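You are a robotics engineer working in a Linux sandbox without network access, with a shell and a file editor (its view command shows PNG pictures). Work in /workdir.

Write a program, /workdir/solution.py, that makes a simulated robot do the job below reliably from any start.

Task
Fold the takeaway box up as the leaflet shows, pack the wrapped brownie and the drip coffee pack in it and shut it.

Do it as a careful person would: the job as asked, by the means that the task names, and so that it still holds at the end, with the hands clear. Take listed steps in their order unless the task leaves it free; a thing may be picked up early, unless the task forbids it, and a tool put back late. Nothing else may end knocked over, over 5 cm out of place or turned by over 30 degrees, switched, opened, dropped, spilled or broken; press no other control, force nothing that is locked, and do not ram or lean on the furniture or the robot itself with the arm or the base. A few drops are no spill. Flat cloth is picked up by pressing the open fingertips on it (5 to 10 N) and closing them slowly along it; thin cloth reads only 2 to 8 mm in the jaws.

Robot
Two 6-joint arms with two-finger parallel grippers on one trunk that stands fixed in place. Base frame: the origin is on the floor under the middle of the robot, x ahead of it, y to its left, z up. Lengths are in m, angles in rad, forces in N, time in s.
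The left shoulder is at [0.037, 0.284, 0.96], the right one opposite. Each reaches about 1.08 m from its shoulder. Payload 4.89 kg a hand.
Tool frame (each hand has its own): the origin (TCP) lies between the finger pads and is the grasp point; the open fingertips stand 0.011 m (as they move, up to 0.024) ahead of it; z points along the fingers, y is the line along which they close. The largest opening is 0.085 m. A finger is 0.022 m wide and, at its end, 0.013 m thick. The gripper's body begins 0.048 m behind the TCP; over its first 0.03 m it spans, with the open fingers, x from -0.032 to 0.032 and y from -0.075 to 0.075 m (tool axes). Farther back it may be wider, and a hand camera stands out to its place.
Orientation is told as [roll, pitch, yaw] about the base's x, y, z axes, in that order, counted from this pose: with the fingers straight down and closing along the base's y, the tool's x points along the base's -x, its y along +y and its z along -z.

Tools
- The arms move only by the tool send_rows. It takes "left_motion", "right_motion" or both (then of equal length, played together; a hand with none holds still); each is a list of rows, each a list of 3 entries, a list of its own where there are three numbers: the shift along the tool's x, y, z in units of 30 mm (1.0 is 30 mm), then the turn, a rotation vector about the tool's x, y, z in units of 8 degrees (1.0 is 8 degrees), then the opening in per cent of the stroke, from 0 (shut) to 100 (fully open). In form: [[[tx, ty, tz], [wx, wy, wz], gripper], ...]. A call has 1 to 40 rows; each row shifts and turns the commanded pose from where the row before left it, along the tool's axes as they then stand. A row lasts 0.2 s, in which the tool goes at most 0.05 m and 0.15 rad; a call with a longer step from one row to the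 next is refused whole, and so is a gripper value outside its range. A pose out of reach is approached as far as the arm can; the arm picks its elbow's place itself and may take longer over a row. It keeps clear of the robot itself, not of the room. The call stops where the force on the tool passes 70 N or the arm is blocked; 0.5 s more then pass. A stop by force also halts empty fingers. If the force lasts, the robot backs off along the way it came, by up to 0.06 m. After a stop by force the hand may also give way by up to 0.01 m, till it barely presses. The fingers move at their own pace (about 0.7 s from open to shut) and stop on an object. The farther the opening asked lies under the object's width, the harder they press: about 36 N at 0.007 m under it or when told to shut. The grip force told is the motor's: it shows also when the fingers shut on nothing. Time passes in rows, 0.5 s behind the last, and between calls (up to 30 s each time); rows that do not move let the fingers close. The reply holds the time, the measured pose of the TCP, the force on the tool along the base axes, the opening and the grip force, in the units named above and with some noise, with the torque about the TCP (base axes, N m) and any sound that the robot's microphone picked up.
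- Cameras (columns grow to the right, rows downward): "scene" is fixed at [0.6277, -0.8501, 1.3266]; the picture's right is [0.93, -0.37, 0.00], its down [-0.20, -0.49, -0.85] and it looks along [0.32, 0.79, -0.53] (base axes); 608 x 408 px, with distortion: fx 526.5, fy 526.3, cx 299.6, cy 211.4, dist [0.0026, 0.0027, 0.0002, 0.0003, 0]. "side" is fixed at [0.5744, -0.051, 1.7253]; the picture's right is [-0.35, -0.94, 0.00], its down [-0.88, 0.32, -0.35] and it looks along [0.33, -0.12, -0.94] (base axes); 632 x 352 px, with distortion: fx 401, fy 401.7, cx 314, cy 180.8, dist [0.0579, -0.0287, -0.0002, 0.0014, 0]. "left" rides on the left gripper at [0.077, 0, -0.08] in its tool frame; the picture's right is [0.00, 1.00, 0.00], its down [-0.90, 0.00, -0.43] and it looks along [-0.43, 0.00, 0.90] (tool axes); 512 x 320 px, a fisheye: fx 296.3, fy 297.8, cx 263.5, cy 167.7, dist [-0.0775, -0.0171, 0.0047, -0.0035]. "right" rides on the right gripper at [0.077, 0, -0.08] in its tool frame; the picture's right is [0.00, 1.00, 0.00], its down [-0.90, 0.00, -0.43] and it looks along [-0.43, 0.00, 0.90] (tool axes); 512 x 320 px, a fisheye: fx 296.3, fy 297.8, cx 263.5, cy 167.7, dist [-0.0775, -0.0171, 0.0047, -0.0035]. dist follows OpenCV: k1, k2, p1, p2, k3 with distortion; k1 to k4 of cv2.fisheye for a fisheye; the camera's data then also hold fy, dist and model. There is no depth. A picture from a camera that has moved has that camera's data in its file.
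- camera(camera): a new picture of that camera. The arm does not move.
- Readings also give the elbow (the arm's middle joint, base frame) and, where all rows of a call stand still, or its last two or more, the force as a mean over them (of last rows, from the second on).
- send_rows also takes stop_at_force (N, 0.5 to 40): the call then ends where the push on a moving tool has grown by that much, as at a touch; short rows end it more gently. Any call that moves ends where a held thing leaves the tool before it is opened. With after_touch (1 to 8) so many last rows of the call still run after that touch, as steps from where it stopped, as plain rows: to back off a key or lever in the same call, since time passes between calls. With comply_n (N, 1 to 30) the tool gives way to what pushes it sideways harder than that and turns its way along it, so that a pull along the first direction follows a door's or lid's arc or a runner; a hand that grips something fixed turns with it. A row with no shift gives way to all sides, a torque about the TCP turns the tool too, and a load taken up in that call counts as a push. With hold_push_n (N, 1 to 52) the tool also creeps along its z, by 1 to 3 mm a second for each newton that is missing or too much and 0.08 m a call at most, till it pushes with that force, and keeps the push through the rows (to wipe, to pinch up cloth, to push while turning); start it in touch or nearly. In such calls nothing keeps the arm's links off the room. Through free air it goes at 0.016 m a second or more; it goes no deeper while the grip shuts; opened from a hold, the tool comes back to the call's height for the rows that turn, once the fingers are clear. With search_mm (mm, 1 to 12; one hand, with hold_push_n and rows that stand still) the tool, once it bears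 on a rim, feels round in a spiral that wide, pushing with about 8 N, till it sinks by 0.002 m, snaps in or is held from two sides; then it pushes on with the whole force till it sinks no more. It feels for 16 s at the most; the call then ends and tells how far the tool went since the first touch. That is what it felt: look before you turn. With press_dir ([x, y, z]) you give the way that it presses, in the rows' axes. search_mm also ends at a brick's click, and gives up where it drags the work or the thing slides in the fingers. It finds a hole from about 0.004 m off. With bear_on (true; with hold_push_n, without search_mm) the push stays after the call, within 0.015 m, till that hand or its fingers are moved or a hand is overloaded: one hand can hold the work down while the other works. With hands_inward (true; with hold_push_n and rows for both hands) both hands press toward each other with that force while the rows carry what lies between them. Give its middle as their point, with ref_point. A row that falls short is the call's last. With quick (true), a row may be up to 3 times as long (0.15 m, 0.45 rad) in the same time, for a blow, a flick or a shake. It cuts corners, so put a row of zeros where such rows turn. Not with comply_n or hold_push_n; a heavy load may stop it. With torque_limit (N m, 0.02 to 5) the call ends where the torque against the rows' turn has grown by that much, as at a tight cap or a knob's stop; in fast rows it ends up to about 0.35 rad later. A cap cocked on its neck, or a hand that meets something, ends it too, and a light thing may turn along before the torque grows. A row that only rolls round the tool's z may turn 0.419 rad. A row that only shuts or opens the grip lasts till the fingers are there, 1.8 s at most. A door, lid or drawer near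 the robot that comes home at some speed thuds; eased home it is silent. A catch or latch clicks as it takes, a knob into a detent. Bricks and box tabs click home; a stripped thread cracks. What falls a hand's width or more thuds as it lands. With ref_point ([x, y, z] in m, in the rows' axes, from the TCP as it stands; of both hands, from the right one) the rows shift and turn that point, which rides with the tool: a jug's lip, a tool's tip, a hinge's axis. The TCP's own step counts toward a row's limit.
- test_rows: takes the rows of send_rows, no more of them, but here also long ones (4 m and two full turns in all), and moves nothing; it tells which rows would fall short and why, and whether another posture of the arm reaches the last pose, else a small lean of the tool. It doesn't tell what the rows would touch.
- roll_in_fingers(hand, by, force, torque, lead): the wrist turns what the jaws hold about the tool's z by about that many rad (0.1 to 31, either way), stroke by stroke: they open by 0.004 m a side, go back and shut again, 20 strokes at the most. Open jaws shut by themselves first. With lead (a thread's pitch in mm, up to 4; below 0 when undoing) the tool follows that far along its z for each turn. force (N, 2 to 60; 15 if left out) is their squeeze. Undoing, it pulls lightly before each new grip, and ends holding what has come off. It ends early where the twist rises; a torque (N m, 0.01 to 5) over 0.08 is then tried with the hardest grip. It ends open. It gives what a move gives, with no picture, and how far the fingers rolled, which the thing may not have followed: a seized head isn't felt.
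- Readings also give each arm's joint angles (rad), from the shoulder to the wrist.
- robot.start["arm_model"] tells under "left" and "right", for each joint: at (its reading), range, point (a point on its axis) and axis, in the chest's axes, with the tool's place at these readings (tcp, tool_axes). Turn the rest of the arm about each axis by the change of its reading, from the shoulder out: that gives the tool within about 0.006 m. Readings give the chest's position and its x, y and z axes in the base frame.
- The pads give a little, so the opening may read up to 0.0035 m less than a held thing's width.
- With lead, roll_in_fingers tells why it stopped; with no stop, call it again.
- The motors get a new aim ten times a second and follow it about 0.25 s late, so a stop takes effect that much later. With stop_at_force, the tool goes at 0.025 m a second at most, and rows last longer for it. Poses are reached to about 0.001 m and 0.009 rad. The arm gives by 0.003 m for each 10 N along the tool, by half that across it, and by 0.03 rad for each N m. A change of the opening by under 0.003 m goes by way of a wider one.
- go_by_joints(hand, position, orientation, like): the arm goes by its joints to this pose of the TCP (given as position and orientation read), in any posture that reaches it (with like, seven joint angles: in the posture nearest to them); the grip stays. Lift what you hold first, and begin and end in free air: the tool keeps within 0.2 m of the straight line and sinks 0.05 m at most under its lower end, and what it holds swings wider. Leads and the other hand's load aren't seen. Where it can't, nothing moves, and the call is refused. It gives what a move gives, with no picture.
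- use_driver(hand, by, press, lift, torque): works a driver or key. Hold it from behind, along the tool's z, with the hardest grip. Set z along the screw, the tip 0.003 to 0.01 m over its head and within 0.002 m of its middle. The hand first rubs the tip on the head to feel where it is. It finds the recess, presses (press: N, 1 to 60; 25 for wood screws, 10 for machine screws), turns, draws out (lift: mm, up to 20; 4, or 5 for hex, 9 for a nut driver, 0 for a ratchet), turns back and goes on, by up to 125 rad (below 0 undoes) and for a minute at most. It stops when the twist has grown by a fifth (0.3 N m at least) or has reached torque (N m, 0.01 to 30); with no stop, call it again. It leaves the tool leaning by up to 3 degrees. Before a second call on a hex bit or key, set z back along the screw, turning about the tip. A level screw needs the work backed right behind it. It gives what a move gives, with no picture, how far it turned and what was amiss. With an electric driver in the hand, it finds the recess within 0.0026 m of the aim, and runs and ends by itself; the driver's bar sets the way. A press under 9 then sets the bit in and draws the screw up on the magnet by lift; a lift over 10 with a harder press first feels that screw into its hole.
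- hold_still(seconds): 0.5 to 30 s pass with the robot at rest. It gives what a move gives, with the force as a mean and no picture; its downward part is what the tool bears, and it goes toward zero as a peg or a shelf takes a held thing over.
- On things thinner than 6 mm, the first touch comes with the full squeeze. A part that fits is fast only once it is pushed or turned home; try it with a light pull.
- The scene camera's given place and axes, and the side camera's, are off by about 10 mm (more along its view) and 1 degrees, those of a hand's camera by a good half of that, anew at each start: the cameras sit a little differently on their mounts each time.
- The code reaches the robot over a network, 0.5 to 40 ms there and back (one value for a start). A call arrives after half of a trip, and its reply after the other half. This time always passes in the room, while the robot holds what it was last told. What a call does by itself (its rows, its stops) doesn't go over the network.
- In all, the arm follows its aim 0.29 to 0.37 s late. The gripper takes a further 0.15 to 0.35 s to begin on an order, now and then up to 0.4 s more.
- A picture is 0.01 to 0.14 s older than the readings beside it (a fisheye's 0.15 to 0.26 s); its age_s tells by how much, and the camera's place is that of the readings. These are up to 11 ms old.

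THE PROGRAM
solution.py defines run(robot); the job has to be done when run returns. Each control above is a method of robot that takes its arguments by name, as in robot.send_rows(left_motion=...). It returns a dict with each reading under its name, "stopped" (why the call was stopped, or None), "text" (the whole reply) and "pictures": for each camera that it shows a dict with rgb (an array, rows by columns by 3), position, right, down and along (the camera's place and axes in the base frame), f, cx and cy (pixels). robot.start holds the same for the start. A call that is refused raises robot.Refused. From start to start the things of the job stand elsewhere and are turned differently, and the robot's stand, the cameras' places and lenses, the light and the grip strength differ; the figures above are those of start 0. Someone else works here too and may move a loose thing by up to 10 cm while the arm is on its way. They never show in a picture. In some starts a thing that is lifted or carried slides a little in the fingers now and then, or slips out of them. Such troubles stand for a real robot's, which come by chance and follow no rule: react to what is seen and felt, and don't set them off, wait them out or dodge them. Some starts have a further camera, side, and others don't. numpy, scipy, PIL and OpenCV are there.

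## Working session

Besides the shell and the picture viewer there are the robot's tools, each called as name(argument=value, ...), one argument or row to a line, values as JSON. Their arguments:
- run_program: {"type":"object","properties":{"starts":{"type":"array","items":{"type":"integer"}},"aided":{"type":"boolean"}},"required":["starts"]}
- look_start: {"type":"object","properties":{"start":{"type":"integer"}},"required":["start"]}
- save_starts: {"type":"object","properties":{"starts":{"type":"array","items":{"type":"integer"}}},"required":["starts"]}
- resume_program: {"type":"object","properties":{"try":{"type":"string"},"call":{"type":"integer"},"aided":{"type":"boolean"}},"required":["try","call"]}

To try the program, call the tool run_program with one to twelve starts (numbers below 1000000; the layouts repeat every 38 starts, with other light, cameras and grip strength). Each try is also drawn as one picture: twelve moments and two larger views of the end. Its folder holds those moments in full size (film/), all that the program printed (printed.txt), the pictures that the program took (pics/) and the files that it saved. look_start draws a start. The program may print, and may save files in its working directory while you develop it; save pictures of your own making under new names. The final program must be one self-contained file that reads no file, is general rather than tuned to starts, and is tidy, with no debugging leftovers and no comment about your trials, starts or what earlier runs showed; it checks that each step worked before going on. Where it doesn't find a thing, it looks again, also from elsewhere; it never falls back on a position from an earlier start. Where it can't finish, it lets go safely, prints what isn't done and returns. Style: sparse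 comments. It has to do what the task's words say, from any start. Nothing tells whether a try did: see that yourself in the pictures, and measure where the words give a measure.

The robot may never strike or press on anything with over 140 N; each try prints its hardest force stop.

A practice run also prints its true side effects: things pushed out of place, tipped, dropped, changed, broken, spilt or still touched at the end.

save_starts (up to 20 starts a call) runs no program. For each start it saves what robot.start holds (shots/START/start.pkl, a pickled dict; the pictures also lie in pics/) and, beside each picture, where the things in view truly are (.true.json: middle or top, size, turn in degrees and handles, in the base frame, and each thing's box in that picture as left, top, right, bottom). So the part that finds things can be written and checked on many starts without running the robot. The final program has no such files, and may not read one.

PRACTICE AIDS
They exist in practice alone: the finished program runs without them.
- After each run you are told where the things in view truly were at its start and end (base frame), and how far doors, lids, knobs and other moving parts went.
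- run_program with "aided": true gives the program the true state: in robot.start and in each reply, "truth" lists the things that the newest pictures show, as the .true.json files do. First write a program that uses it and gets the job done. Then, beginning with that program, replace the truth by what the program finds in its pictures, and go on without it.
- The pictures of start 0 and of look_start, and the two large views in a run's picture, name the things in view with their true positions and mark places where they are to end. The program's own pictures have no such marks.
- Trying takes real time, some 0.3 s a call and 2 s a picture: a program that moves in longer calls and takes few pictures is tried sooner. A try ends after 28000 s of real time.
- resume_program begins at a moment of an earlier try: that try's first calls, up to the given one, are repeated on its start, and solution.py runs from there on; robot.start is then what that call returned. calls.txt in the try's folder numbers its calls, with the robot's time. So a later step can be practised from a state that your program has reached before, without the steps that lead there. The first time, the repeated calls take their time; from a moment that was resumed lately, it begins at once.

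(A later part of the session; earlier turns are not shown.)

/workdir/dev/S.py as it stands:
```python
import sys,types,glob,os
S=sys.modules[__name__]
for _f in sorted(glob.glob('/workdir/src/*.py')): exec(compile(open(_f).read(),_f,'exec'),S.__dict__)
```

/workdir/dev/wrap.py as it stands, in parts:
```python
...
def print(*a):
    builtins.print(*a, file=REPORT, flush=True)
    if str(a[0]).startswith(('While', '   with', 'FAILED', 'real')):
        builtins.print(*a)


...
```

run_program(
  starts=[18,7,5,13,12,9],
  aided=true,
)

```text
start 18: the program ran to its end; ended at 152 s after 80 calls; force stops 0; side effects: none; picture: runs/081_start18/film.png
truly, at the start (base frame, m): takeaway box middle [0.744, 0.049, 0.749], turned -90.0 degrees; wrapped brownie middle [0.884, 0.277, 0.756], turned 175.0 degrees; takeaway box inside top [0.748, 0.049, 0.751], turned -90.0 degrees; drip coffee pack middle [0.928, -0.188, 0.756], turned 155.0 degrees; takeaway box right front ear middle [0.672, -0.054, 0.749], turned to -0.0 degrees (shut 90.0, open 0.0); takeaway box right inner wall middle [0.744, -0.132, 0.749], turned to -0.0 degrees (shut 90.0, open 0.0); takeaway box right wall top middle [0.744, -0.1, 0.749], turned to -0.0 degrees (shut 90.0, open 0.0); takeaway box right outer wall middle [0.744, -0.068, 0.749], turned to 0.0 degrees (shut 90.0, open 0.0); takeaway box front wall middle [0.671, 0.049, 0.749], turned to 0.0 degrees (shut 90.0, open 0.0); takeaway box left front ear middle [0.672, 0.153, 0.749], turned to -0.0 degrees (shut 90.0, open 0.0); takeaway box right back ear middle [0.815, -0.054, 0.749], turned to 0.0 degrees (shut 90.0, open 0.0); takeaway box left inner wall middle [0.744, 0.231, 0.749], turned to -0.0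 degrees (shut 90.0, open 0.0); takeaway box left wall top middle [0.744, 0.199, 0.749], turned to -0.0 degrees (shut 90.0, open 0.0); takeaway box left outer wall middle [0.744, 0.167, 0.749], turned to 0.0 degrees (shut 90.0, open 0.0); takeaway box back wall middle [0.817, 0.049, 0.749], turned to -0.0 degrees (shut 90.0, open 0.0); box board middle [0.829, 0.049, 0.744], turned -90.0 degrees
truly, at the end (base frame, m): takeaway box middle [0.744, 0.049, 0.749], turned -90.0 degrees; wrapped brownie middle [0.888, 0.281, 0.756], turned 171.0 degrees; takeaway box inside top [0.748, 0.049, 0.751], turned -90.0 degrees; drip coffee pack middle [0.928, -0.188, 0.756], turned 155.0 degrees; takeaway box left lid wing middle [0.887, 0.147, 0.749], turned to 0.0 degrees (shut 90.0, open 0.0); takeaway box left back ear middle [0.815, 0.153, 0.749], turned to -0.0 degrees (shut 90.0, open 0.0); takeaway box left inner wall middle [0.744, 0.231, 0.749], turned to 0.0 degrees (shut 90.0, open 0.0); takeaway box left wall top middle [0.744, 0.199, 0.749], turned to 0.0 degrees (shut 90.0, open 0.0); takeaway box left outer wall middle [0.744, 0.167, 0.749], turned to -0.0 degrees (shut 90.0, open 0.0); takeaway box right inner wall middle [0.744, -0.132, 0.749], turned to 0.0 degrees (shut 90.0, open 0.0); takeaway box right wall top middle [0.744, -0.1, 0.749], turned to 0.0 degrees (shut 90.0, open 0.0); takeaway box lid middle [0.888, 0.049, 0.749], turned to 0.0 degrees (shut 90.0, open 0.0); box board middle [0.829, 0.049, 0.744], turned -90.0 degrees; takeaway box back wall middle [0.817, 0.049, 0.749], turned to -0.0 degrees (shut 90.0, open 0.0); takeaway box right front ear middle [0.672, -0.054, 0.749], turned to -0.0 degrees (shut 90.0, open 0.0); takeaway box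 left front ear middle [0.672, 0.153, 0.749], turned to -0.0 degrees (shut 90.0, open 0.0)
truly, parts that move: takeaway box right front ear turns from 90 (shut) to 0 (open) degrees: -0 at the start, -0 to -0 on the way, -0 at the end; takeaway box right inner wall turns from 90 (shut) to 0 (open) degrees: -0 at the start, -0 to -0 on the way, 0 at the end; takeaway box right wall top turns from 90 (shut) to 0 (open) degrees: -0 at the start, -0 to -0 on the way, 0 at the end; takeaway box right outer wall turns from 90 (shut) to 0 (open) degrees: 0 at the start, 0 to 0 on the way, -0 at the end; takeaway box front wall turns from 90 (shut) to 0 (open) degrees: 0 at the start, 0 to 0 on the way, 0 at the end; takeaway box left front ear turns from 90 (shut) to 0 (open) degrees: -0 at the start, -0 to -0 on the way, -0 at the end; takeaway box right back ear turns from 90 (shut) to 0 (open) degrees: 0 at the start, 0 to 0 on the way, 0 at the end; takeaway box left inner wall turns from 90 (shut) to 0 (open) degrees: -0 at the start, -0 to -0 on the way, 0 at the end
43.5:43.9/1.4 43.8/1.2 43.8/0.9 z=0.785 tilt=2; 42.5:42.9/1.4 42.9/0.8 42.9/0.6 z=0.792 tilt=0; 41.5:40.2/3.5 40.2/3.3 40.2/3.4 z=0.791 tilt=0;

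start 7: the program ran to its end; ended at 161 s after 79 calls; force stops 0; side effects: none; picture: runs/081_start7/film.png
truly, at the start (base frame, m): takeaway box middle [0.757, -0.005, 0.749], turned -70.0 degrees; wrapped brownie middle [0.834, 0.246, 0.756], turned -16.0 degrees; takeaway box inside top [0.761, -0.004, 0.751], turned -70.0 degrees; drip coffee pack middle [0.865, -0.306, 0.756], turned -132.0 degrees; takeaway box left inner wall middle [0.695, 0.166, 0.749], turned to -0.0 degrees (shut 90.0, open 0.0); takeaway box left wall top middle [0.706, 0.136, 0.749], turned to -0.0 degrees (shut 90.0, open 0.0); takeaway box left outer wall middle [0.717, 0.105, 0.749], turned to 0.0 degrees (shut 90.0, open 0.0); takeaway box left front ear middle [0.655, 0.068, 0.749], turned to -0.0 degrees (shut 90.0, open 0.0); takeaway box left back ear middle [0.789, 0.117, 0.749], turned to 0.0 degrees (shut 90.0, open 0.0); takeaway box left lid wing middle [0.859, 0.136, 0.749], turned to 0.0 degrees (shut 90.0, open 0.0); takeaway box front wall middle [0.689, -0.03, 0.749], turned to 0.0 degrees (shut 90.0, open 0.0); takeaway box back wall middle [0.826, 0.02, 0.749], turned to -0.0 degrees (shut 90.0, open 0.0)
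truly, at the end (base frame, m): takeaway box middle [0.757, -0.005, 0.749], turned -70.0 degrees; wrapped brownie middle [0.835, 0.246, 0.756], turned -19.0 degrees; takeaway box inside top [0.761, -0.004, 0.751], turned -70.0 degrees; drip coffee pack middle [0.865, -0.306, 0.756], turned -132.0 degrees; takeaway box left lid wing middle [0.859, 0.136, 0.749], turned to 0.0 degrees (shut 90.0, open 0.0); takeaway box left back ear middle [0.789, 0.117, 0.749], turned to -0.0 degrees (shut 90.0, open 0.0); takeaway box left inner wall middle [0.695, 0.166, 0.749], turned to 0.0 degrees (shut 90.0, open 0.0); takeaway box left wall top middle [0.706, 0.136, 0.749], turned to 0.0 degrees (shut 90.0, open 0.0); takeaway box left outer wall middle [0.717, 0.105, 0.749], turned to -0.0 degrees (shut 90.0, open 0.0); takeaway box lid middle [0.893, 0.044, 0.749], turned to 0.0 degrees (shut 90.0, open 0.0); takeaway box tuck flap middle [0.956, 0.067, 0.749], turned to 0.0 degrees (shut 90.0, open 0.0); takeaway box back wall middle [0.826, 0.02, 0.749], turned to -0.0 degrees (shut 90.0, open 0.0); takeaway box right front ear middle [0.725, -0.127, 0.749], turned to -0.0 degrees (shut 90.0, open 0.0); takeaway box left front ear middle [0.655, 0.068, 0.749], turned to -0.0 degrees (shut 90.0, open 0.0); takeaway box right inner wall middle [0.819, -0.176, 0.749], turned to 0.0 degrees (shut 90.0, open 0.0); takeaway box right wall top middle [0.808, -0.146, 0.749], turned to 0.0 degrees (shut 90.0, open 0.0)
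truly, parts that move: takeaway box left inner wall turns from 90 (shut) to 0 (open) degrees: -0 at the start, -0 to -0 on the way, 0 at the end; takeaway box left wall top turns from 90 (shut) to 0 (open) degrees: -0 at the start, -0 to -0 on the way, 0 at the end; takeaway box left outer wall turns from 90 (shut) to 0 (open) degrees: 0 at the start, 0 to 0 on the way, -0 at the end; takeaway box left front ear turns from 90 (shut) to 0 (open) degrees: -0 at the start, -0 to -0 on the way, -0 at the end; takeaway box left back ear turns from 90 (shut) to 0 (open) degrees: 0 at the start, 0 to 0 on the way, -0 at the end; takeaway box left lid wing turns from 90 (shut) to 0 (open) degrees: 0 at the start, 0 to 0 on the way, 0 at the end; takeaway box front wall turns from 90 (shut) to 0 (open) degrees: 0 at the start, 0 to 0 on the way, 0 at the end; takeaway box back wall turns from 90 (shut) to 0 (open) degrees: -0 at the start, -0 to -0 on the way, -0 at the end
43.5:43.7/1.0 43.7/0.9 43.7/0.9 z=0.792 tilt=0; 42.5:42.8/1.1 42.8/1.2 42.8/1.4 z=0.791 tilt=0; 41.5:42.1/2.0 42.1/1.9 42.1/1.1 z=0.791 tilt=0;

start 5: the program ran to its end; ended at 150 s after 80 calls; force stops 0; side effects: none; picture: runs/081_start5/film.png
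truly, at the start (base frame, m): takeaway box middle [0.75, -0.04, 0.749], turned -90.0 degrees; wrapped brownie middle [0.889, 0.197, 0.756], turned -171.0 degrees; takeaway box inside top [0.754, -0.04, 0.751], turned -90.0 degrees; drip coffee pack middle [0.899, -0.322, 0.756], turned 82.0 degrees; takeaway box left inner wall middle [0.75, 0.141, 0.749], turned to -0.0 degrees (shut 90.0, open 0.0); takeaway box left front ear middle [0.679, 0.064, 0.749], turned to -0.0 degrees (shut 90.0, open 0.0); takeaway box left wall top middle [0.75, 0.11, 0.749], turned to -0.0 degrees (shut 90.0, open 0.0); takeaway box left outer wall middle [0.75, 0.078, 0.749], turned to 0.0 degrees (shut 90.0, open 0.0); takeaway box right front ear middle [0.679, -0.144, 0.749], turned to -0.0 degrees (shut 90.0, open 0.0); takeaway box right inner wall middle [0.75, -0.221, 0.749], turned to -0.0 degrees (shut 90.0, open 0.0); takeaway box right wall top middle [0.75, -0.19, 0.749], turned to -0.0 degrees (shut 90.0, open 0.0); takeaway box left back ear middle [0.821, 0.064, 0.749], turned to 0.0 degrees (shut 90.0, open 0.0); takeaway box right outer wall middle [0.75, -0.158, 0.749], turned to 0.0 degrees (shut 90.0, open 0.0); takeaway box front wall middle [0.677, -0.04, 0.749], turned to 0.0 degrees (shut 90.0, open 0.0); takeaway box right back ear middle [0.821, -0.144, 0.749], turned to 0.0 degrees (shut 90.0, open 0.0); takeaway box left lid wing middle [0.894, 0.058, 0.749], turned to 0.0 degrees (shut 90.0, open 0.0)
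truly, at the end (base frame, m): takeaway box middle [0.75, -0.04, 0.749], turned -90.0 degrees; wrapped brownie middle [0.892, 0.202, 0.756], turned -174.0 degrees; takeaway box inside top [0.754, -0.04, 0.751], turned -90.0 degrees; drip coffee pack middle [0.899, -0.322, 0.756], turned 82.0 degrees; takeaway box left lid wing middle [0.894, 0.058, 0.749], turned to 0.0 degrees (shut 90.0, open 0.0); takeaway box left inner wall middle [0.75, 0.141, 0.749], turned to 0.0 degrees (shut 90.0, open 0.0); takeaway box left back ear middle [0.821, 0.064, 0.749], turned to -0.0 degrees (shut 90.0, open 0.0); takeaway box left wall top middle [0.75, 0.11, 0.749], turned to 0.0 degrees (shut 90.0, open 0.0); takeaway box left outer wall middle [0.75, 0.078, 0.749], turned to -0.0 degrees (shut 90.0, open 0.0); takeaway box right inner wall middle [0.75, -0.221, 0.749], turned to 0.0 degrees (shut 90.0, open 0.0); takeaway box right wall top middle [0.75, -0.19, 0.749], turned to 0.0 degrees (shut 90.0, open 0.0); takeaway box right front ear middle [0.679, -0.144, 0.749], turned to -0.0 degrees (shut 90.0, open 0.0); takeaway box lid middle [0.894, -0.04, 0.749], turned to 0.0 degrees (shut 90.0, open 0.0); takeaway box right outer wall middle [0.75, -0.158, 0.749], turned to -0.0 degrees (shut 90.0, open 0.0); box board middle [0.835, -0.04, 0.744], turned -90.0 degrees; takeaway box back wall middle [0.823, -0.04, 0.749], turned to -0.0 degrees (shut 90.0, open 0.0)
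truly, parts that move: takeaway box left inner wall turns from 90 (shut) to 0 (open) degrees: -0 at the start, -0 to -0 on the way, 0 at the end; takeaway box left front ear turns from 90 (shut) to 0 (open) degrees: -0 at the start, -0 to -0 on the way, -0 at the end; takeaway box left wall top turns from 90 (shut) to 0 (open) degrees: -0 at the start, -0 to -0 on the way, 0 at the end; takeaway box left outer wall turns from 90 (shut) to 0 (open) degrees: 0 at the start, 0 to 0 on the way, -0 at the end; takeaway box right front ear turns from 90 (shut) to 0 (open) degrees: -0 at the start, -0 to -0 on the way, -0 at the end; takeaway box right inner wall turns from 90 (shut) to 0 (open) degrees: -0 at the start, -0 to -0 on the way, 0 at the end; takeaway box right wall top turns from 90 (shut) to 0 (open) degrees: -0 at the start, -0 to -0 on the way, 0 at the end; takeaway box left back ear turns from 90 (shut) to 0 (open) degrees: 0 at the start, 0 to 0 on the way, -0 at the end
43.5:44.2/1.6 44.2/1.5 44.2/1.1 z=0.790 tilt=1; 42.5:43.1/1.8 42.9/1.4 42.9/1.4 z=0.789 tilt=1; 41.5:40.8/2.5 40.8/1.9 40.8/2.2 z=0.789 tilt=0;

start 13: the program ran to its end; ended at 173 s after 79 calls; force stops 0; side effects: none; picture: runs/081_start13/film.png
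truly, at the start (base frame, m): takeaway box middle [0.793, -0.139, 0.749], turned -91.0 degrees; wrapped brownie middle [0.886, 0.155, 0.756], turned -86.0 degrees; takeaway box inside top [0.797, -0.139, 0.751], turned -91.0 degrees; drip coffee pack middle [0.993, -0.352, 0.756], turned -73.0 degrees; takeaway box right front ear middle [0.72, -0.242, 0.749], turned to -0.0 degrees (shut 90.0, open 0.0); takeaway box right inner wall middle [0.79, -0.32, 0.749], turned to -0.0 degrees (shut 90.0, open 0.0); takeaway box right wall top middle [0.79, -0.289, 0.749], turned to -0.0 degrees (shut 90.0, open 0.0); takeaway box right outer wall middle [0.791, -0.257, 0.749], turned to 0.0 degrees (shut 90.0, open 0.0); takeaway box front wall middle [0.72, -0.138, 0.749], turned to 0.0 degrees (shut 90.0, open 0.0); takeaway box right back ear middle [0.862, -0.244, 0.749], turned to 0.0 degrees (shut 90.0, open 0.0); takeaway box left front ear middle [0.724, -0.034, 0.749], turned to -0.0 degrees (shut 90.0, open 0.0); takeaway box left inner wall middle [0.796, 0.042, 0.749], turned to -0.0 degrees (shut 90.0, open 0.0); takeaway box left wall top middle [0.796, 0.011, 0.749], turned to -0.0 degrees (shut 90.0, open 0.0); takeaway box back wall middle [0.866, -0.141, 0.749], turned to -0.0 degrees (shut 90.0, open 0.0); takeaway box left outer wall middle [0.795, -0.022, 0.749], turned to 0.0 degrees (shut 90.0, open 0.0); box board middle [0.878, -0.141, 0.744], turned -91.0 degrees
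truly, at the end (base frame, m): takeaway box middle [0.793, -0.139, 0.749], turned -91.0 degrees; wrapped brownie middle [0.89, 0.153, 0.756], turned -91.0 degrees; takeaway box inside top [0.797, -0.139, 0.751], turned -91.0 degrees; drip coffee pack middle [0.993, -0.352, 0.756], turned -73.0 degrees; takeaway box left inner wall middle [0.796, 0.042, 0.749], turned to 0.0 degrees (shut 90.0, open 0.0); takeaway box left wall top middle [0.796, 0.011, 0.749], turned to 0.0 degrees (shut 90.0, open 0.0); takeaway box left back ear middle [0.866, -0.037, 0.749], turned to -0.0 degrees (shut 90.0, open 0.0); takeaway box left outer wall middle [0.795, -0.022, 0.749], turned to -0.0 degrees (shut 90.0, open 0.0); takeaway box left lid wing middle [0.939, -0.044, 0.749], turned to 0.0 degrees (shut 90.0, open 0.0); takeaway box right inner wall middle [0.79, -0.32, 0.749], turned to 0.0 degrees (shut 90.0, open 0.0); takeaway box right wall top middle [0.79, -0.289, 0.749], turned to 0.0 degrees (shut 90.0, open 0.0); takeaway box right front ear middle [0.72, -0.242, 0.749], turned to -0.0 degrees (shut 90.0, open 0.0); takeaway box right outer wall middle [0.791, -0.257, 0.749], turned to -0.0 degrees (shut 90.0, open 0.0); takeaway box left front ear middle [0.724, -0.034, 0.749], turned to -0.0 degrees (shut 90.0, open 0.0); takeaway box right back ear middle [0.862, -0.244, 0.749], turned to 0.0 degrees (shut 90.0, open 0.0); takeaway box back wall middle [0.866, -0.141, 0.749], turned to -0.0 degrees (shut 90.0, open 0.0)
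truly, parts that move: takeaway box right front ear turns from 90 (shut) to 0 (open) degrees: -0 at the start, -0 to -0 on the way, -0 at the end; takeaway box right inner wall turns from 90 (shut) to 0 (open) degrees: -0 at the start, -0 to -0 on the way, 0 at the end; takeaway box right wall top turns from 90 (shut) to 0 (open) degrees: -0 at the start, -0 to -0 on the way, 0 at the end; takeaway box right outer wall turns from 90 (shut) to 0 (open) degrees: 0 at the start, 0 to 0 on the way, -0 at the end; takeaway box front wall turns from 90 (shut) to 0 (open) degrees: 0 at the start, 0 to 0 on the way, 0 at the end; takeaway box right back ear turns from 90 (shut) to 0 (open) degrees: 0 at the start, 0 to 0 on the way, 0 at the end; takeaway box left front ear turns from 90 (shut) to 0 (open) degrees: -0 at the start, -0 to -0 on the way, -0 at the end; takeaway box left inner wall turns from 90 (shut) to 0 (open) degrees: -0 at the start, -0 to -0 on the way, 0 at the end
43.5:43.4/1.1 43.4/0.8 43.4/1.3 z=0.789 tilt=2; 42.5:42.4/1.3 42.4/1.2 42.4/1.0 z=0.792 tilt=0; 41.5:41.8/1.8 41.8/1.6 41.8/2.0 z=0.793 tilt=0;

start 12: the program ran to its end; ended at 165 s after 79 calls; force stops 0; side effects: none; picture: runs/081_start12/film.png
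truly, at the start (base frame, m): takeaway box middle [0.742, -0.038, 0.749], turned -89.0 degrees; wrapped brownie middle [0.787, 0.227, 0.756], turned 133.0 degrees; takeaway box inside top [0.746, -0.038, 0.751], turned -89.0 degrees; drip coffee pack middle [0.957, -0.276, 0.756], turned -115.0 degrees; takeaway box right inner wall middle [0.744, -0.22, 0.749], turned to -0.0 degrees (shut 90.0, open 0.0); takeaway box right front ear middle [0.672, -0.143, 0.749], turned to -0.0 degrees (shut 90.0, open 0.0); takeaway box right wall top middle [0.744, -0.188, 0.749], turned to -0.0 degrees (shut 90.0, open 0.0); takeaway box right outer wall middle [0.743, -0.156, 0.749], turned to 0.0 degrees (shut 90.0, open 0.0); takeaway box left inner wall middle [0.74, 0.143, 0.749], turned to -0.0 degrees (shut 90.0, open 0.0); takeaway box right back ear middle [0.814, -0.141, 0.749], turned to 0.0 degrees (shut 90.0, open 0.0); takeaway box front wall middle [0.669, -0.039, 0.749], turned to 0.0 degrees (shut 90.0, open 0.0); takeaway box left wall top middle [0.74, 0.111, 0.749], turned to -0.0 degrees (shut 90.0, open 0.0); takeaway box left front ear middle [0.669, 0.064, 0.749], turned to -0.0 degrees (shut 90.0, open 0.0); takeaway box left outer wall middle [0.741, 0.079, 0.749], turned to 0.0 degrees (shut 90.0, open 0.0); takeaway box right lid wing middle [0.887, -0.135, 0.749], turned to 0.0 degrees (shut 90.0, open 0.0); takeaway box back wall middle [0.815, -0.038, 0.749], turned to -0.0 degrees (shut 90.0, open 0.0)
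truly, at the end (base frame, m): takeaway box middle [0.742, -0.038, 0.749], turned -89.0 degrees; wrapped brownie middle [0.791, 0.231, 0.756], turned 130.0 degrees; takeaway box inside top [0.746, -0.038, 0.751], turned -89.0 degrees; drip coffee pack middle [0.957, -0.276, 0.756], turned -115.0 degrees; takeaway box left inner wall middle [0.74, 0.143, 0.749], turned to 0.0 degrees (shut 90.0, open 0.0); takeaway box left wall top middle [0.74, 0.111, 0.749], turned to 0.0 degrees (shut 90.0, open 0.0); takeaway box left outer wall middle [0.741, 0.079, 0.749], turned to -0.0 degrees (shut 90.0, open 0.0); takeaway box left back ear middle [0.812, 0.066, 0.749], turned to -0.0 degrees (shut 90.0, open 0.0); takeaway box left lid wing middle [0.885, 0.061, 0.749], turned to 0.0 degrees (shut 90.0, open 0.0); takeaway box left front ear middle [0.669, 0.064, 0.749], turned to -0.0 degrees (shut 90.0, open 0.0); takeaway box right inner wall middle [0.744, -0.22, 0.749], turned to 0.0 degrees (shut 90.0, open 0.0); takeaway box right wall top middle [0.744, -0.188, 0.749], turned to 0.0 degrees (shut 90.0, open 0.0); takeaway box right front ear middle [0.672, -0.143, 0.749], turned to -0.0 degrees (shut 90.0, open 0.0); takeaway box right outer wall middle [0.743, -0.156, 0.749], turned to -0.0 degrees (shut 90.0, open 0.0); takeaway box back wall middle [0.815, -0.038, 0.749], turned to -0.0 degrees (shut 90.0, open 0.0); box board middle [0.827, -0.038, 0.744], turned -89.0 degrees
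truly, parts that move: takeaway box right inner wall turns from 90 (shut) to 0 (open) degrees: -0 at the start, -0 to -0 on the way, 0 at the end; takeaway box right front ear turns from 90 (shut) to 0 (open) degrees: -0 at the start, -0 to -0 on the way, -0 at the end; takeaway box right wall top turns from 90 (shut) to 0 (open) degrees: -0 at the start, -0 to -0 on the way, 0 at the end; takeaway box right outer wall turns from 90 (shut) to 0 (open) degrees: 0 at the start, 0 to 0 on the way, -0 at the end; takeaway box left inner wall turns from 90 (shut) to 0 (open) degrees: -0 at the start, -0 to -0 on the way, 0 at the end; takeaway box right back ear turns from 90 (shut) to 0 (open) degrees: 0 at the start, 0 to 0 on the way, 0 at the end; takeaway box front wall turns from 90 (shut) to 0 (open) degrees: 0 at the start, 0 to 0 on the way, 0 at the end; takeaway box left wall top turns from 90 (shut) to 0 (open) degrees: -0 at the start, -0 to -0 on the way, 0 at the end
43.5:43.9/1.2 43.9/0.8 43.9/1.5 z=0.792 tilt=0; 42.5:42.8/1.3 42.8/1.0 42.8/0.6 z=0.792 tilt=0; 41.5!:41.8/1.1 41.8/1.0 41.8/0.8 z=0.791 tilt=0;

start 9: the program ran to its end; ended at 156 s after 79 calls; force stops 0; side effects: none; picture: runs/081_start9/film.png
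truly, at the start (base frame, m): takeaway box middle [0.743, 0.062, 0.749], turned -89.0 degrees; wrapped brownie middle [0.857, 0.238, 0.756], turned -18.0 degrees; takeaway box inside top [0.747, 0.062, 0.751], turned -89.0 degrees; drip coffee pack middle [0.94, -0.194, 0.756], turned -95.0 degrees; takeaway box left front ear middle [0.67, 0.165, 0.749], turned to -0.0 degrees (shut 90.0, open 0.0); takeaway box left inner wall middle [0.741, 0.243, 0.749], turned to -0.0 degrees (shut 90.0, open 0.0); takeaway box left wall top middle [0.741, 0.212, 0.749], turned to -0.0 degrees (shut 90.0, open 0.0); takeaway box right front ear middle [0.673, -0.043, 0.749], turned to -0.0 degrees (shut 90.0, open 0.0); takeaway box left outer wall middle [0.741, 0.179, 0.749], turned to 0.0 degrees (shut 90.0, open 0.0); takeaway box right inner wall middle [0.745, -0.12, 0.749], turned to -0.0 degrees (shut 90.0, open 0.0); takeaway box right wall top middle [0.745, -0.088, 0.749], turned to -0.0 degrees (shut 90.0, open 0.0); takeaway box right outer wall middle [0.744, -0.056, 0.749], turned to 0.0 degrees (shut 90.0, open 0.0); takeaway box front wall middle [0.67, 0.061, 0.749], turned to 0.0 degrees (shut 90.0, open 0.0); takeaway box left back ear middle [0.813, 0.166, 0.749], turned to 0.0 degrees (shut 90.0, open 0.0); takeaway box right back ear middle [0.815, -0.041, 0.749], turned to 0.0 degrees (shut 90.0, open 0.0); takeaway box left lid wing middle [0.885, 0.161, 0.749], turned to 0.0 degrees (shut 90.0, open 0.0)
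truly, at the end (base frame, m): takeaway box middle [0.743, 0.062, 0.749], turned -89.0 degrees; wrapped brownie middle [0.857, 0.238, 0.756], turned -21.0 degrees; takeaway box inside top [0.747, 0.062, 0.751], turned -89.0 degrees; drip coffee pack middle [0.94, -0.194, 0.756], turned -95.0 degrees; takeaway box left back ear middle [0.813, 0.166, 0.749], turned to -0.0 degrees (shut 90.0, open 0.0); takeaway box left lid wing middle [0.885, 0.161, 0.749], turned to 0.0 degrees (shut 90.0, open 0.0); takeaway box left inner wall middle [0.741, 0.243, 0.749], turned to 0.0 degrees (shut 90.0, open 0.0); takeaway box left wall top middle [0.741, 0.212, 0.749], turned to 0.0 degrees (shut 90.0, open 0.0); takeaway box left outer wall middle [0.741, 0.179, 0.749], turned to -0.0 degrees (shut 90.0, open 0.0); box board middle [0.828, 0.063, 0.744], turned -89.0 degrees; takeaway box back wall middle [0.816, 0.063, 0.749], turned to -0.0 degrees (shut 90.0, open 0.0); takeaway box lid middle [0.887, 0.063, 0.749], turned to 0.0 degrees (shut 90.0, open 0.0); takeaway box left front ear middle [0.67, 0.165, 0.749], turned to -0.0 degrees (shut 90.0, open 0.0); takeaway box tuck flap middle [0.955, 0.064, 0.749], turned to 0.0 degrees (shut 90.0, open 0.0); takeaway box right inner wall middle [0.745, -0.12, 0.749], turned to 0.0 degrees (shut 90.0, open 0.0); takeaway box right wall top middle [0.745, -0.088, 0.749], turned to 0.0 degrees (shut 90.0, open 0.0)
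truly, parts that move: takeaway box left front ear turns from 90 (shut) to 0 (open) degrees: -0 at the start, -0 to -0 on the way, -0 at the end; takeaway box left inner wall turns from 90 (shut) to 0 (open) degrees: -0 at the start, -0 to -0 on the way, 0 at the end; takeaway box left wall top turns from 90 (shut) to 0 (open) degrees: -0 at the start, -0 to -0 on the way, 0 at the end; takeaway box right front ear turns from 90 (shut) to 0 (open) degrees: -0 at the start, -0 to -0 on the way, -0 at the end; takeaway box left outer wall turns from 90 (shut) to 0 (open) degrees: 0 at the start, 0 to 0 on the way, -0 at the end; takeaway box right inner wall turns from 90 (shut) to 0 (open) degrees: -0 at the start, -0 to -0 on the way, 0 at the end; takeaway box right wall top turns from 90 (shut) to 0 (open) degrees: -0 at the start, -0 to -0 on the way, 0 at the end; takeaway box right outer wall turns from 90 (shut) to 0 (open) degrees: 0 at the start, 0 to 0 on the way, -0 at the end
43.5:43.7/0.6 43.7/1.1 43.7/1.1 z=0.791 tilt=0; 42.5:42.9/1.3 42.9/1.2 42.9/0.6 z=0.791 tilt=0; 41.5:42.2/1.8 42.2/2.0 42.2/1.5 z=0.792 tilt=0;
```

```bash
cd /workdir && grep -c 'held thing' runs/081*/log.txt; grep -h -A2 'pack:12.*held thing' runs/07[3-8]*/log.txt | sed -E 's/ (front|back|lid|flap|[a-z][A-Z]+)=\S*//g; s/ [lr] p=\S* h=\S* g=\S* F=\S*//; s/; the commanded.*//' | cut -c1-170 | head -40; grep -h 'grasp' /dev/null; python3 - <<'E'
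import re,glob,numpy as np
v=[]
for f in glob.glob('/workdir/runs/078*/log.txt'):
    for l in open(f):
        v+=[float(b) for a,b in re.findall(r'g=([\d.]+)/([\d.]+)',l) if 25<float(a)<80 and 'pack' in l and float(b)<0.7]
v=np.array(v); print(len(v),np.unique(v,return_counts=True))
E
```

```text
runs/081_start12/log.txt:1
runs/081_start13/log.txt:0
runs/081_start18/log.txt:1
runs/081_start5/log.txt:1
runs/081_start7/log.txt:0
runs/081_start9/log.txt:0
377 t=784 grip:419<pick:1213<pack:1242 l* p=[151,247,25] h=0.1 g=42.8/2 F=[0,0,0] stopped in row 5 (left hand): the held thing left the tool
378 t=786 grip:419<pick:1213<pack:1242 l* p=[151,247,25] h=0.8 g=40.2/1 F=[-1,-1,1]  
379 t=793 pack:1247<do_step:1464<attempt:1472 l* p=[1,1,126] h=103.5 g=40.9/0 F=[0,0,0]  
--
385 t=804 grip:419<pick:1213<pack:1242 l* p=[207,246,25] h=1.0 g=42.3/2 F=[0,0,1] stopped in row 6 (left hand): the held thing left the tool
386 t=805 grip:419<pick:1213<pack:1242 l* p=[207,247,25] h=0.7 g=42.1/2 F=[1,-1,1]  
387 t=814 pack:1247<do_step:1464<attempt:1472 l* p=[2,-2,151] h=128.5 g=42.1/2 F=[0,0,-2]  
--
431 t=851 grip:420<pick:1217<pack:1246 l* p=[102,301,25] h=0.3 g=39.8/1 F=[0,-1,0] stopped in row 6 (left hand): the held thing left the tool
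432 t=852 grip:420<pick:1217<pack:1246 l* p=[102,301,25] h=0.3 g=39.8/1 F=[0,0,0]  
433 t=861 pack:1251<do_step:1467<attempt:1475 l* p=[-2,1,128] h=105.7 g=39.8/1 F=[1,1,0]  
--
407 t=815 grip:420<pick:1217<pack:1246 l* p=[155,265,25] h=0.5 g=42.4/9 F=[-1,0,3] stopped in row 6 (left hand): the held thing left the tool
408 t=816 grip:420<pick:1217<pack:1246 l* p=[155,265,25] h=0.6 g=40.3/3 F=[0,0,1]  
409 t=825 pack:1251<do_step:1467<attempt:1475 l* p=[1,0,127] h=104.8 g=40.0/3 F=[1,0,0]  
--
402 t=797 pack:1266<do_step:1484<attempt:1492 l* p=[226,169,57] h=32.0 g=39.8/0.0 F=[1,0,0] stopped in row 4 (left hand): the held thing left the tool
403 t=798 dwell:467<check_load:386<pack:1266 r p=[-108,-264,179] h=168.2 g=85.3/0.1 F=[0,-1,0]  
404 t=799 dwell:467<check_load:386<pack:1266 r p=[-108,-264,179] h=168.2 g=85.3/0.0 F=[0,1,1]  
--
371 t=750 pack:1266<do_step:1484<attempt:1492 r* p=[7,-202,79] h=56.7 g=42.7/0.0 F=[0,0,1] stopped in row 24 (right hand): the held thing left the tool
372 t=752 dwell:467<check_load:386<pack:1266 r p=[7,-202,79] h=56.9 g=42.7/0.1 F=[-1,1,0]  
373 t=752 dwell:467<check_load:386<pack:1266 r p=[7,-202,79] h=56.9 g=42.7/0.0 F=[0,0,0]  
--
366 t=725 pack:1266<do_step:1484<attempt:1492 l* p=[167,236,63] h=38.5 g=40.1/0.1 F=[1,2,0] stopped in row 5 (left hand): the held thing left the tool
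367 t=726 dwell:467<check_load:386<pack:1266 r p=[-80,-273,180] h=168.6 g=85.2/0.1 F=[-1,1,0]  
368 t=727 dwell:467<check_load:386<pack:1266 r p=[-80,-273,180] h=168.6 g=85.2/0.0 F=[0,-1,1]  
203 (array([0. , 0.1, 0.2, 0.3]), array([ 86, 100,  16,   1]))
```

```bash
cd /workdir && cat src/h_station.py; cat dev/dry.py
```

```text
def place_of(box):
    return vec(box['x'], box['y'], box['yaw'])


def frames_at(job, places):
    """The box's axes and origin at each place (x, y, yaw)."""
    return Rotation.from_rotvec(np.outer(places[:, 2], Z), degrees=True).as_matrix(), places * (1, 1, 0) + job.arms.origin * Z


def arm_at(job, places, s, pose):
    turns, centres = frames_at(job, places)
    return s, centres + turns @ pose.p, turns @ pose.R[:, 2]


def hardship(job, step, places):
    hold, works = arm_at(job, places, -step.s, step.hold.pose), [arm_at(job, places, step.s, pose) for pose in step.poses]
    return np.max([strain(*work, job.table) + crowding(work, hold) for work in works], axis=0) + strain(*hold, job.table)


def intrusion(job, places, name, middle, yaw, working=True):
    """How deep a pack lies in the room that the box, or the work on it, needs with the box at each place."""
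    zones = [((-80, -125), (110, 125))] + [((0, -135), (242, 135))] * int(job.box['back'] + max(job.box['lid'], 0) < 45)
    for s in HAND:
        if job.box['top', s] < 45:
            zones += [((-115, 0), (115, 240 * s)), ((-20, 0), (20, 305 * s))] if working else [((-62, 0), (62, 242 * s))]
    corners, (turns, centres) = job.arms.origin + pack_corners(name, middle, yaw) @ job.arms.axes.T, frames_at(job, places)
    rim = ((np.vstack(np.linspace(corners, np.roll(corners, 1, axis=0), 5)) - centres[:, None]) @ turns)[..., :2]
    return np.max([np.minimum(rim - np.min(zone, 0), np.max(zone, 0) - rim).min(2).max(1) for zone in zones], axis=0)


def best_place(job, steps):
    """Where the box should go for the first of the steps and as many more as can be, or None if it may stay."""
    (axes, origin), now = placing(job.table), place_of(job.box)

    def unfitness(places, room):
        yaws = wrap(places[:, 2] - job.table['yaw'])
        margins = (places[:, :2] - origin[:2]) @ axes[:2, 0] - 44 * cos(yaws) - 88 * np.abs(sin(yaws))
        return (np.maximum(EDGE_MARGIN - margins, 0) / 10 + np.maximum(np.abs(yaws) - 55, 0) + hardship(job, steps[0], places)
                + sum(intrusion(job, places, name, *on_board(job, name)) > -room for name in job.items))

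    if job.box['back'] + job.box['lid'] > 100 or (present := unfitness(now[None], 0)[0]) < 1:
        return None
    places = vec(*[(*(origin + axes @ (depth, across, 0))[:2], now[2] + wrap(job.table['yaw'] + yaw - now[2]))
                   for depth, across, yaw in product(range(70, 155, 12), range(-160, 201, 20), range(-50, 41, 6))])
    cost = unfitness(places, 8)
    if present < cost.min() + 0.7:
        return None
    places, cost = places[cost < cost.min() + 0.4], cost[cost < cost.min() + 0.4]
    ease = np.clip(1.3 - vec(*[hardship(job, step, places) for step in steps[:9]]), 0, 1)
    cost += np.linalg.norm((places - now) / (200, 150, 60), axis=1) - 0.6 * np.minimum.accumulate(ease).sum(0)
    return places[cost.argmin()]


def clear_way(job, route):
    """Pushes the packs off the route along which the box slides, and out of the room for the work at its end."""
    for name in list(job.items):
        def depth(middle, yaw):
            return max(intrusion(job, route, name, middle, yaw, False).max(), *intrusion(job, route[-1:], name, middle, yaw))

        for _ in range(3):
            if depth(*on_board(job, name)) > 0:
                shove(job, nearer_hand(job, name), name, lambda middle, yaw: max(depth(middle, yaw) + 18, 0) / 4)


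def take_tab(job, s):
    """Pinches the end of a flat side by its two cut edges."""
    arms, beyond = job.arms, tab_grip(s).shift(v=28 * s)
    arms.arrive(s, beyond.shift(z=90), beyond.shift(z=15))
    job.look(-s)
    arms.arrive(s, beyond)
    level = arms.pose(s).height() if arms.touch(s, -5) else 0
    arms.go(s, beyond.at_height(level + 1.2), tab_grip(s).at_height(level + 1.2), step=6)
    arms.go(s, tab_grip(s).at_height(level))
    job.pinch(s, 76, 82, 'the end of the side', 72)


def carry(job, route):
    """Slides the box through the places, by a locked side wall or by the end of a flat side."""
    arms, box, handles = job.arms, job.box, []
    for s in HAND:
        walled = box['top', s] > 45
        if walled or box['outer', s] + box['inner', s] < 25:
            pose = hold_wall(s).pose if walled else tab_grip(s)
            twist = abs(wrap(box['yaw'] - job.table['yaw']) - 90 * s) / 60
            cost = strain(*arm_at(job, route, s, pose), job.table).max() + (twist + 2 * (not walled)) - arms.gripping(s)
            handles.append((cost, s, walled, pose))
    if not handles:
        raise Failed('the box offers no grip')
    _, s, walled, pose = min(handles)
    if walled:
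        job.hold(s, hold_wall(s))
    else:
        job.clear_hands()
        job.park(-s, pose)
        take_tab(job, s)
    job.park(-s, *[arms.local(Pose(centre + axes @ pose.p, axes @ pose.R)) for axes, centre in zip(*frames_at(job, route))])
    arms.lift(s, 1.5 if walled else 3)
    grip, arms.carrying = arms.aim(s), s
    legs = 1 + int(np.abs((route[-1] - route[0]) / (40, 40, 12)).max())
    for place in np.linspace(place_of(job.box), route[-1], legs + 1)[1:]:
        job.settle(job.box | dict(zip(('x', 'y', 'yaw'), place)))
        arms.go(s, grip, step=8)
    arms.carrying = None
    if walled:
        arms.bear(s, hold_wall(s).force, 3)
    else:
        arms.let_go(s)
    job.look(-s)


def station(job, steps):
    """Brings the box within reach for the steps, with the packs out of the way."""
    for _ in range(4):
        goal = best_place(job, steps)
        if goal is None:
            return clear_way(job, place_of(job.box)[None])
        route = np.linspace(place_of(job.box), goal, 12)
        clear_way(job, route)
        carry(job, route)
    raise Failed('the box could not be brought within reach')


def prepare(job, steps):
    s, hold = -steps[0].s, steps[0].hold
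    for _ in range(4):
        station(job, steps)
        if job.holds(s, hold):
            return
        job.hold(s, hold)
    raise Failed('the box could not be held within reach')


"""Kinematic dry run in the world frame with the real steps and stationing."""
import sys,time; sys.path[:0]=['/workdir','/workdir/dev']
import S, tools
from S import *
class Mock:
    class Refused(Exception): pass
    def __init__(m):
        m.P={s:Pose(vec(600,260*s,1050),lean(),85) for s in HAND}; m.log=[]; m.tag=''; m.held={s:False for s in HAND}; m.start=m.rep(); m.t=0; m.calls=0
    def rep(m,stop=None):
        r=dict(stopped=stop,text='click')
        for s,h in HAND.items():
            p=m.P[s]; r.update({h+'_position':p.p/1e3,h+'_orientation':Rotation.from_matrix(p.R@UPRIGHT.T).as_euler('xyz'),h+'_opening':max(p.gap,9.7*m.held[s])/1e3,h+'_wrist_force':[0,0,0],h+'_grasp_force':3*m.held[s]})
        return r
    def hold_still(m,seconds): m.t+=seconds; return m.rep()
    def send_rows(m,left_motion=None,right_motion=None,**kw):
        rows={s:r for s,r in ((1,left_motion),(-1,right_motion)) if r}; m.t+=.6; m.calls+=1
        f=sys._getframe(1)
        while f.f_code.co_name in ('move','go','arrive','touch','grip','lift','push','bear','roll'): f=f.f_back
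        for i in range(len(next(iter(rows.values())))):
            m.t+=.2
            for s,r in rows.items():
                p=m.P[s]; m.P[s]=Pose(p.p+p.R@np.array(r[i][0])*30,p.R@Rotation.from_rotvec(np.array(r[i][1])*np.radians(8)).as_matrix(),r[i][2]*.85)
                if m.P[s].gap>p.gap+3: m.held[s]=False
            m.log.append((m.tag,dict(m.P),tuple(rows),f'{f.f_code.co_name}:{f.f_lineno}'))
        return m.rep()
class DJ(Job):
    def look(j,s,exp=None): j.box|=exp or {}; j.arms.go(s,j.view(s),wait=2); return j.box
    def pinch(j,s,lo,hi,what,gap=0): j.arms.grip(s,gap); j.robot.held[s]=True; j.arms.last=j.robot.rep()
    def picture(j,*a): return None
    def spot(j,*a): return True
def touch(self,s,z,force=3): self.go(s,self.aim(s).at_height(z+6.8 if z!=5 else 5),step=3); return z!=5
Arms.touch=touch
_grip=Arms.grip
def grip(self,s,gap,wait=4):
    _grip(self,s,gap,wait)
    if gap in (43,39.5) and wait==7: self.robot.held[s]=True; self.last=self.robot.rep()
    return self.gap(s)
Arms.grip=grip
def lift_edge(arms,s,edge,inward,force,angles):
    start=edge(0,-9).shift(z=6); arms.go(s,start.shift(z=110),start.shift(z=30),start,*[edge(a,3) for a in (0,8,20,*angles)],step=15)
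S.lift_edge=lift_edge
def packed(job,s,name): job.arms.go(s,item_place(s,143,30)); job.park(s); return True
S.packed=packed
_shove,_carry=S.shove,S.carry
def shove(job,s,name,fault):
    a,b=best_shove(job,s,name,fault); _shove(job,s,name,fault)
    d=job.arms.axes@(b.p-a.p); d-=10*unit(d); job.items[name]['x']+=d[0]; job.items[name]['y']+=d[1]
    job.notes.append(f"shove {name[:3]} {np.round(d[:2]).astype(int).tolist()}")
def carry(j,route):
    _carry(j,route); ax,o=placing(j.table); j.notes.append(f"{j.robot.tag[:16]}:{np.round((placing(j.box)[1]-o)@ax).astype(int)[:2].tolist()},{j.box['yaw']-j.table['yaw']:.0f}{'W' if any(j.arms.bearing.values()) else 'T'}")
S.shove,S.carry=shove,carry
def skeleton2(s,points,tool):
    base=SHOULDER*(1,s,1); wrist=points-242*tool-base
    bearing=np.arctan2(wrist[...,1],wrist[...,0])+s*np.arcsin(133/np.maximum(np.hypot(wrist[...,0],wrist[...,1]),133))
    side=np.stack([-np.sin(bearing),np.cos(bearing),0*bearing],-1); link=unit(np.cross(tool,side)); inw=-s*side
    end=wrist-99.7*link-133*inw; span=np.linalg.norm(end,axis=-1,keepdims=True); along=(span**2+425**2-392**2)/(2*span)
    elbow=unit(end)*along+np.cross(unit(end),side)*np.sqrt(np.maximum(425**2-along**2,0))
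    segs={'upper':(138*inw,elbow+138*inw,45),'elbow':(elbow-10*inw,elbow+160*inw,60),'fore':(elbow+7*inw,end+7*inw,40),'w1':(end-15*inw,end+133*inw,42),'w2':(end+133*inw-15*link,wrist,42),'hand':(wrist-15*tool,wrist+160*tool,42)}
    return {k:(np.linspace(a,b,9)+base,r) for k,(a,b,r) in segs.items()}
def clearance(L,R):
    return {(a,b):np.linalg.norm(A[:,None]-B[None],axis=-1).min((0,1))-ra-rb for a,(A,ra) in L.items() for b,(B,rb) in R.items() if (a,b)!=('hand','hand')}
def layout(n):
    T=tools.truth(n); b=T['takeaway box']; yaw=45 if n in (1,4) else 0; c=np.array(b['centre'])*1e3
    O=c-138*heading(yaw) if yaw else vec(662 if n in (0,13,16,19,25,31,33) else 612,c[1],748)
    items={k:dict(x=t['centre'][0]*1e3,y=t['centre'][1]*1e3,z=748,yaw=t['yaw'],size=SIZES[k]) for k in SIZES for name,t in T.items() if k in name}
    return dict(x=O[0],y=O[1],z=748,yaw=yaw),dict(x=c[0],y=c[1],z=748,yaw=wrap(b['yaw']+90)),items
def world(n,last=99):
    m=Mock(); j=DJ(m); j.table,b,j.items=layout(n); j.settle(dict.fromkeys(CREASES,0)|b); j.notes=[]
    for s in HAND: m.P[s]=j.arms.aims[s]=(lambda P:Pose(turn(Z,j.table['yaw'])@P.p+j.arms.origin+68*heading(b['yaw']),turn(Z,j.table['yaw'])@P.R,85))(camera_pose(vec(-170,210*s,250),(-40,20*s,0)))
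    j.arms.last=m.rep()
    for i,st in enumerate(STEPS[:last]):
        m.tag=st.words
        try:
            if i: do_step(j,i,False)
        except Failed as e:
            import traceback
            j.notes.append(f'\n   FAILED {st.words}: {e} '+' '.join(f'{f.name}:{f.lineno}' for f in traceback.extract_tb(e.__traceback__)[2:])); break
    return m,j
if __name__=='__main__':
  for n in map(int,sys.argv[1:]):
    t=time.time(); m,j=world(n); L=m.log
    print('start',n,f'{time.time()-t:.0f}s calls {m.calls} sim {m.t:.0f}',' | '.join(j.notes))
    if not L: continue
    W={s:(vec(*[x[1][s].p for x in L]),vec(*[x[1][s].R[:,2] for x in L])) for s in HAND}
    st=np.max([S.strain(s,*W[s],j.table) for s in HAND],0); c=clearance(*[skeleton2(s,*W[s]) for s in HAND]); cl=np.min(list(c.values()),0); seen={}
    for i,x in enumerate(L):
        if st[i]>1.5 or cl[i]<25:
            o=seen.setdefault((x[0],x[3],x[2]),[0,999,None]); o[0]=max(o[0],st[i])
            if cl[i]<o[1]: o[1:]=cl[i],min(c,key=lambda k:c[k][i])
    for k,o in seen.items(): print('    ',*k,f'strain {o[0]:.1f} clear {o[1]:.0f}',o[2])
```

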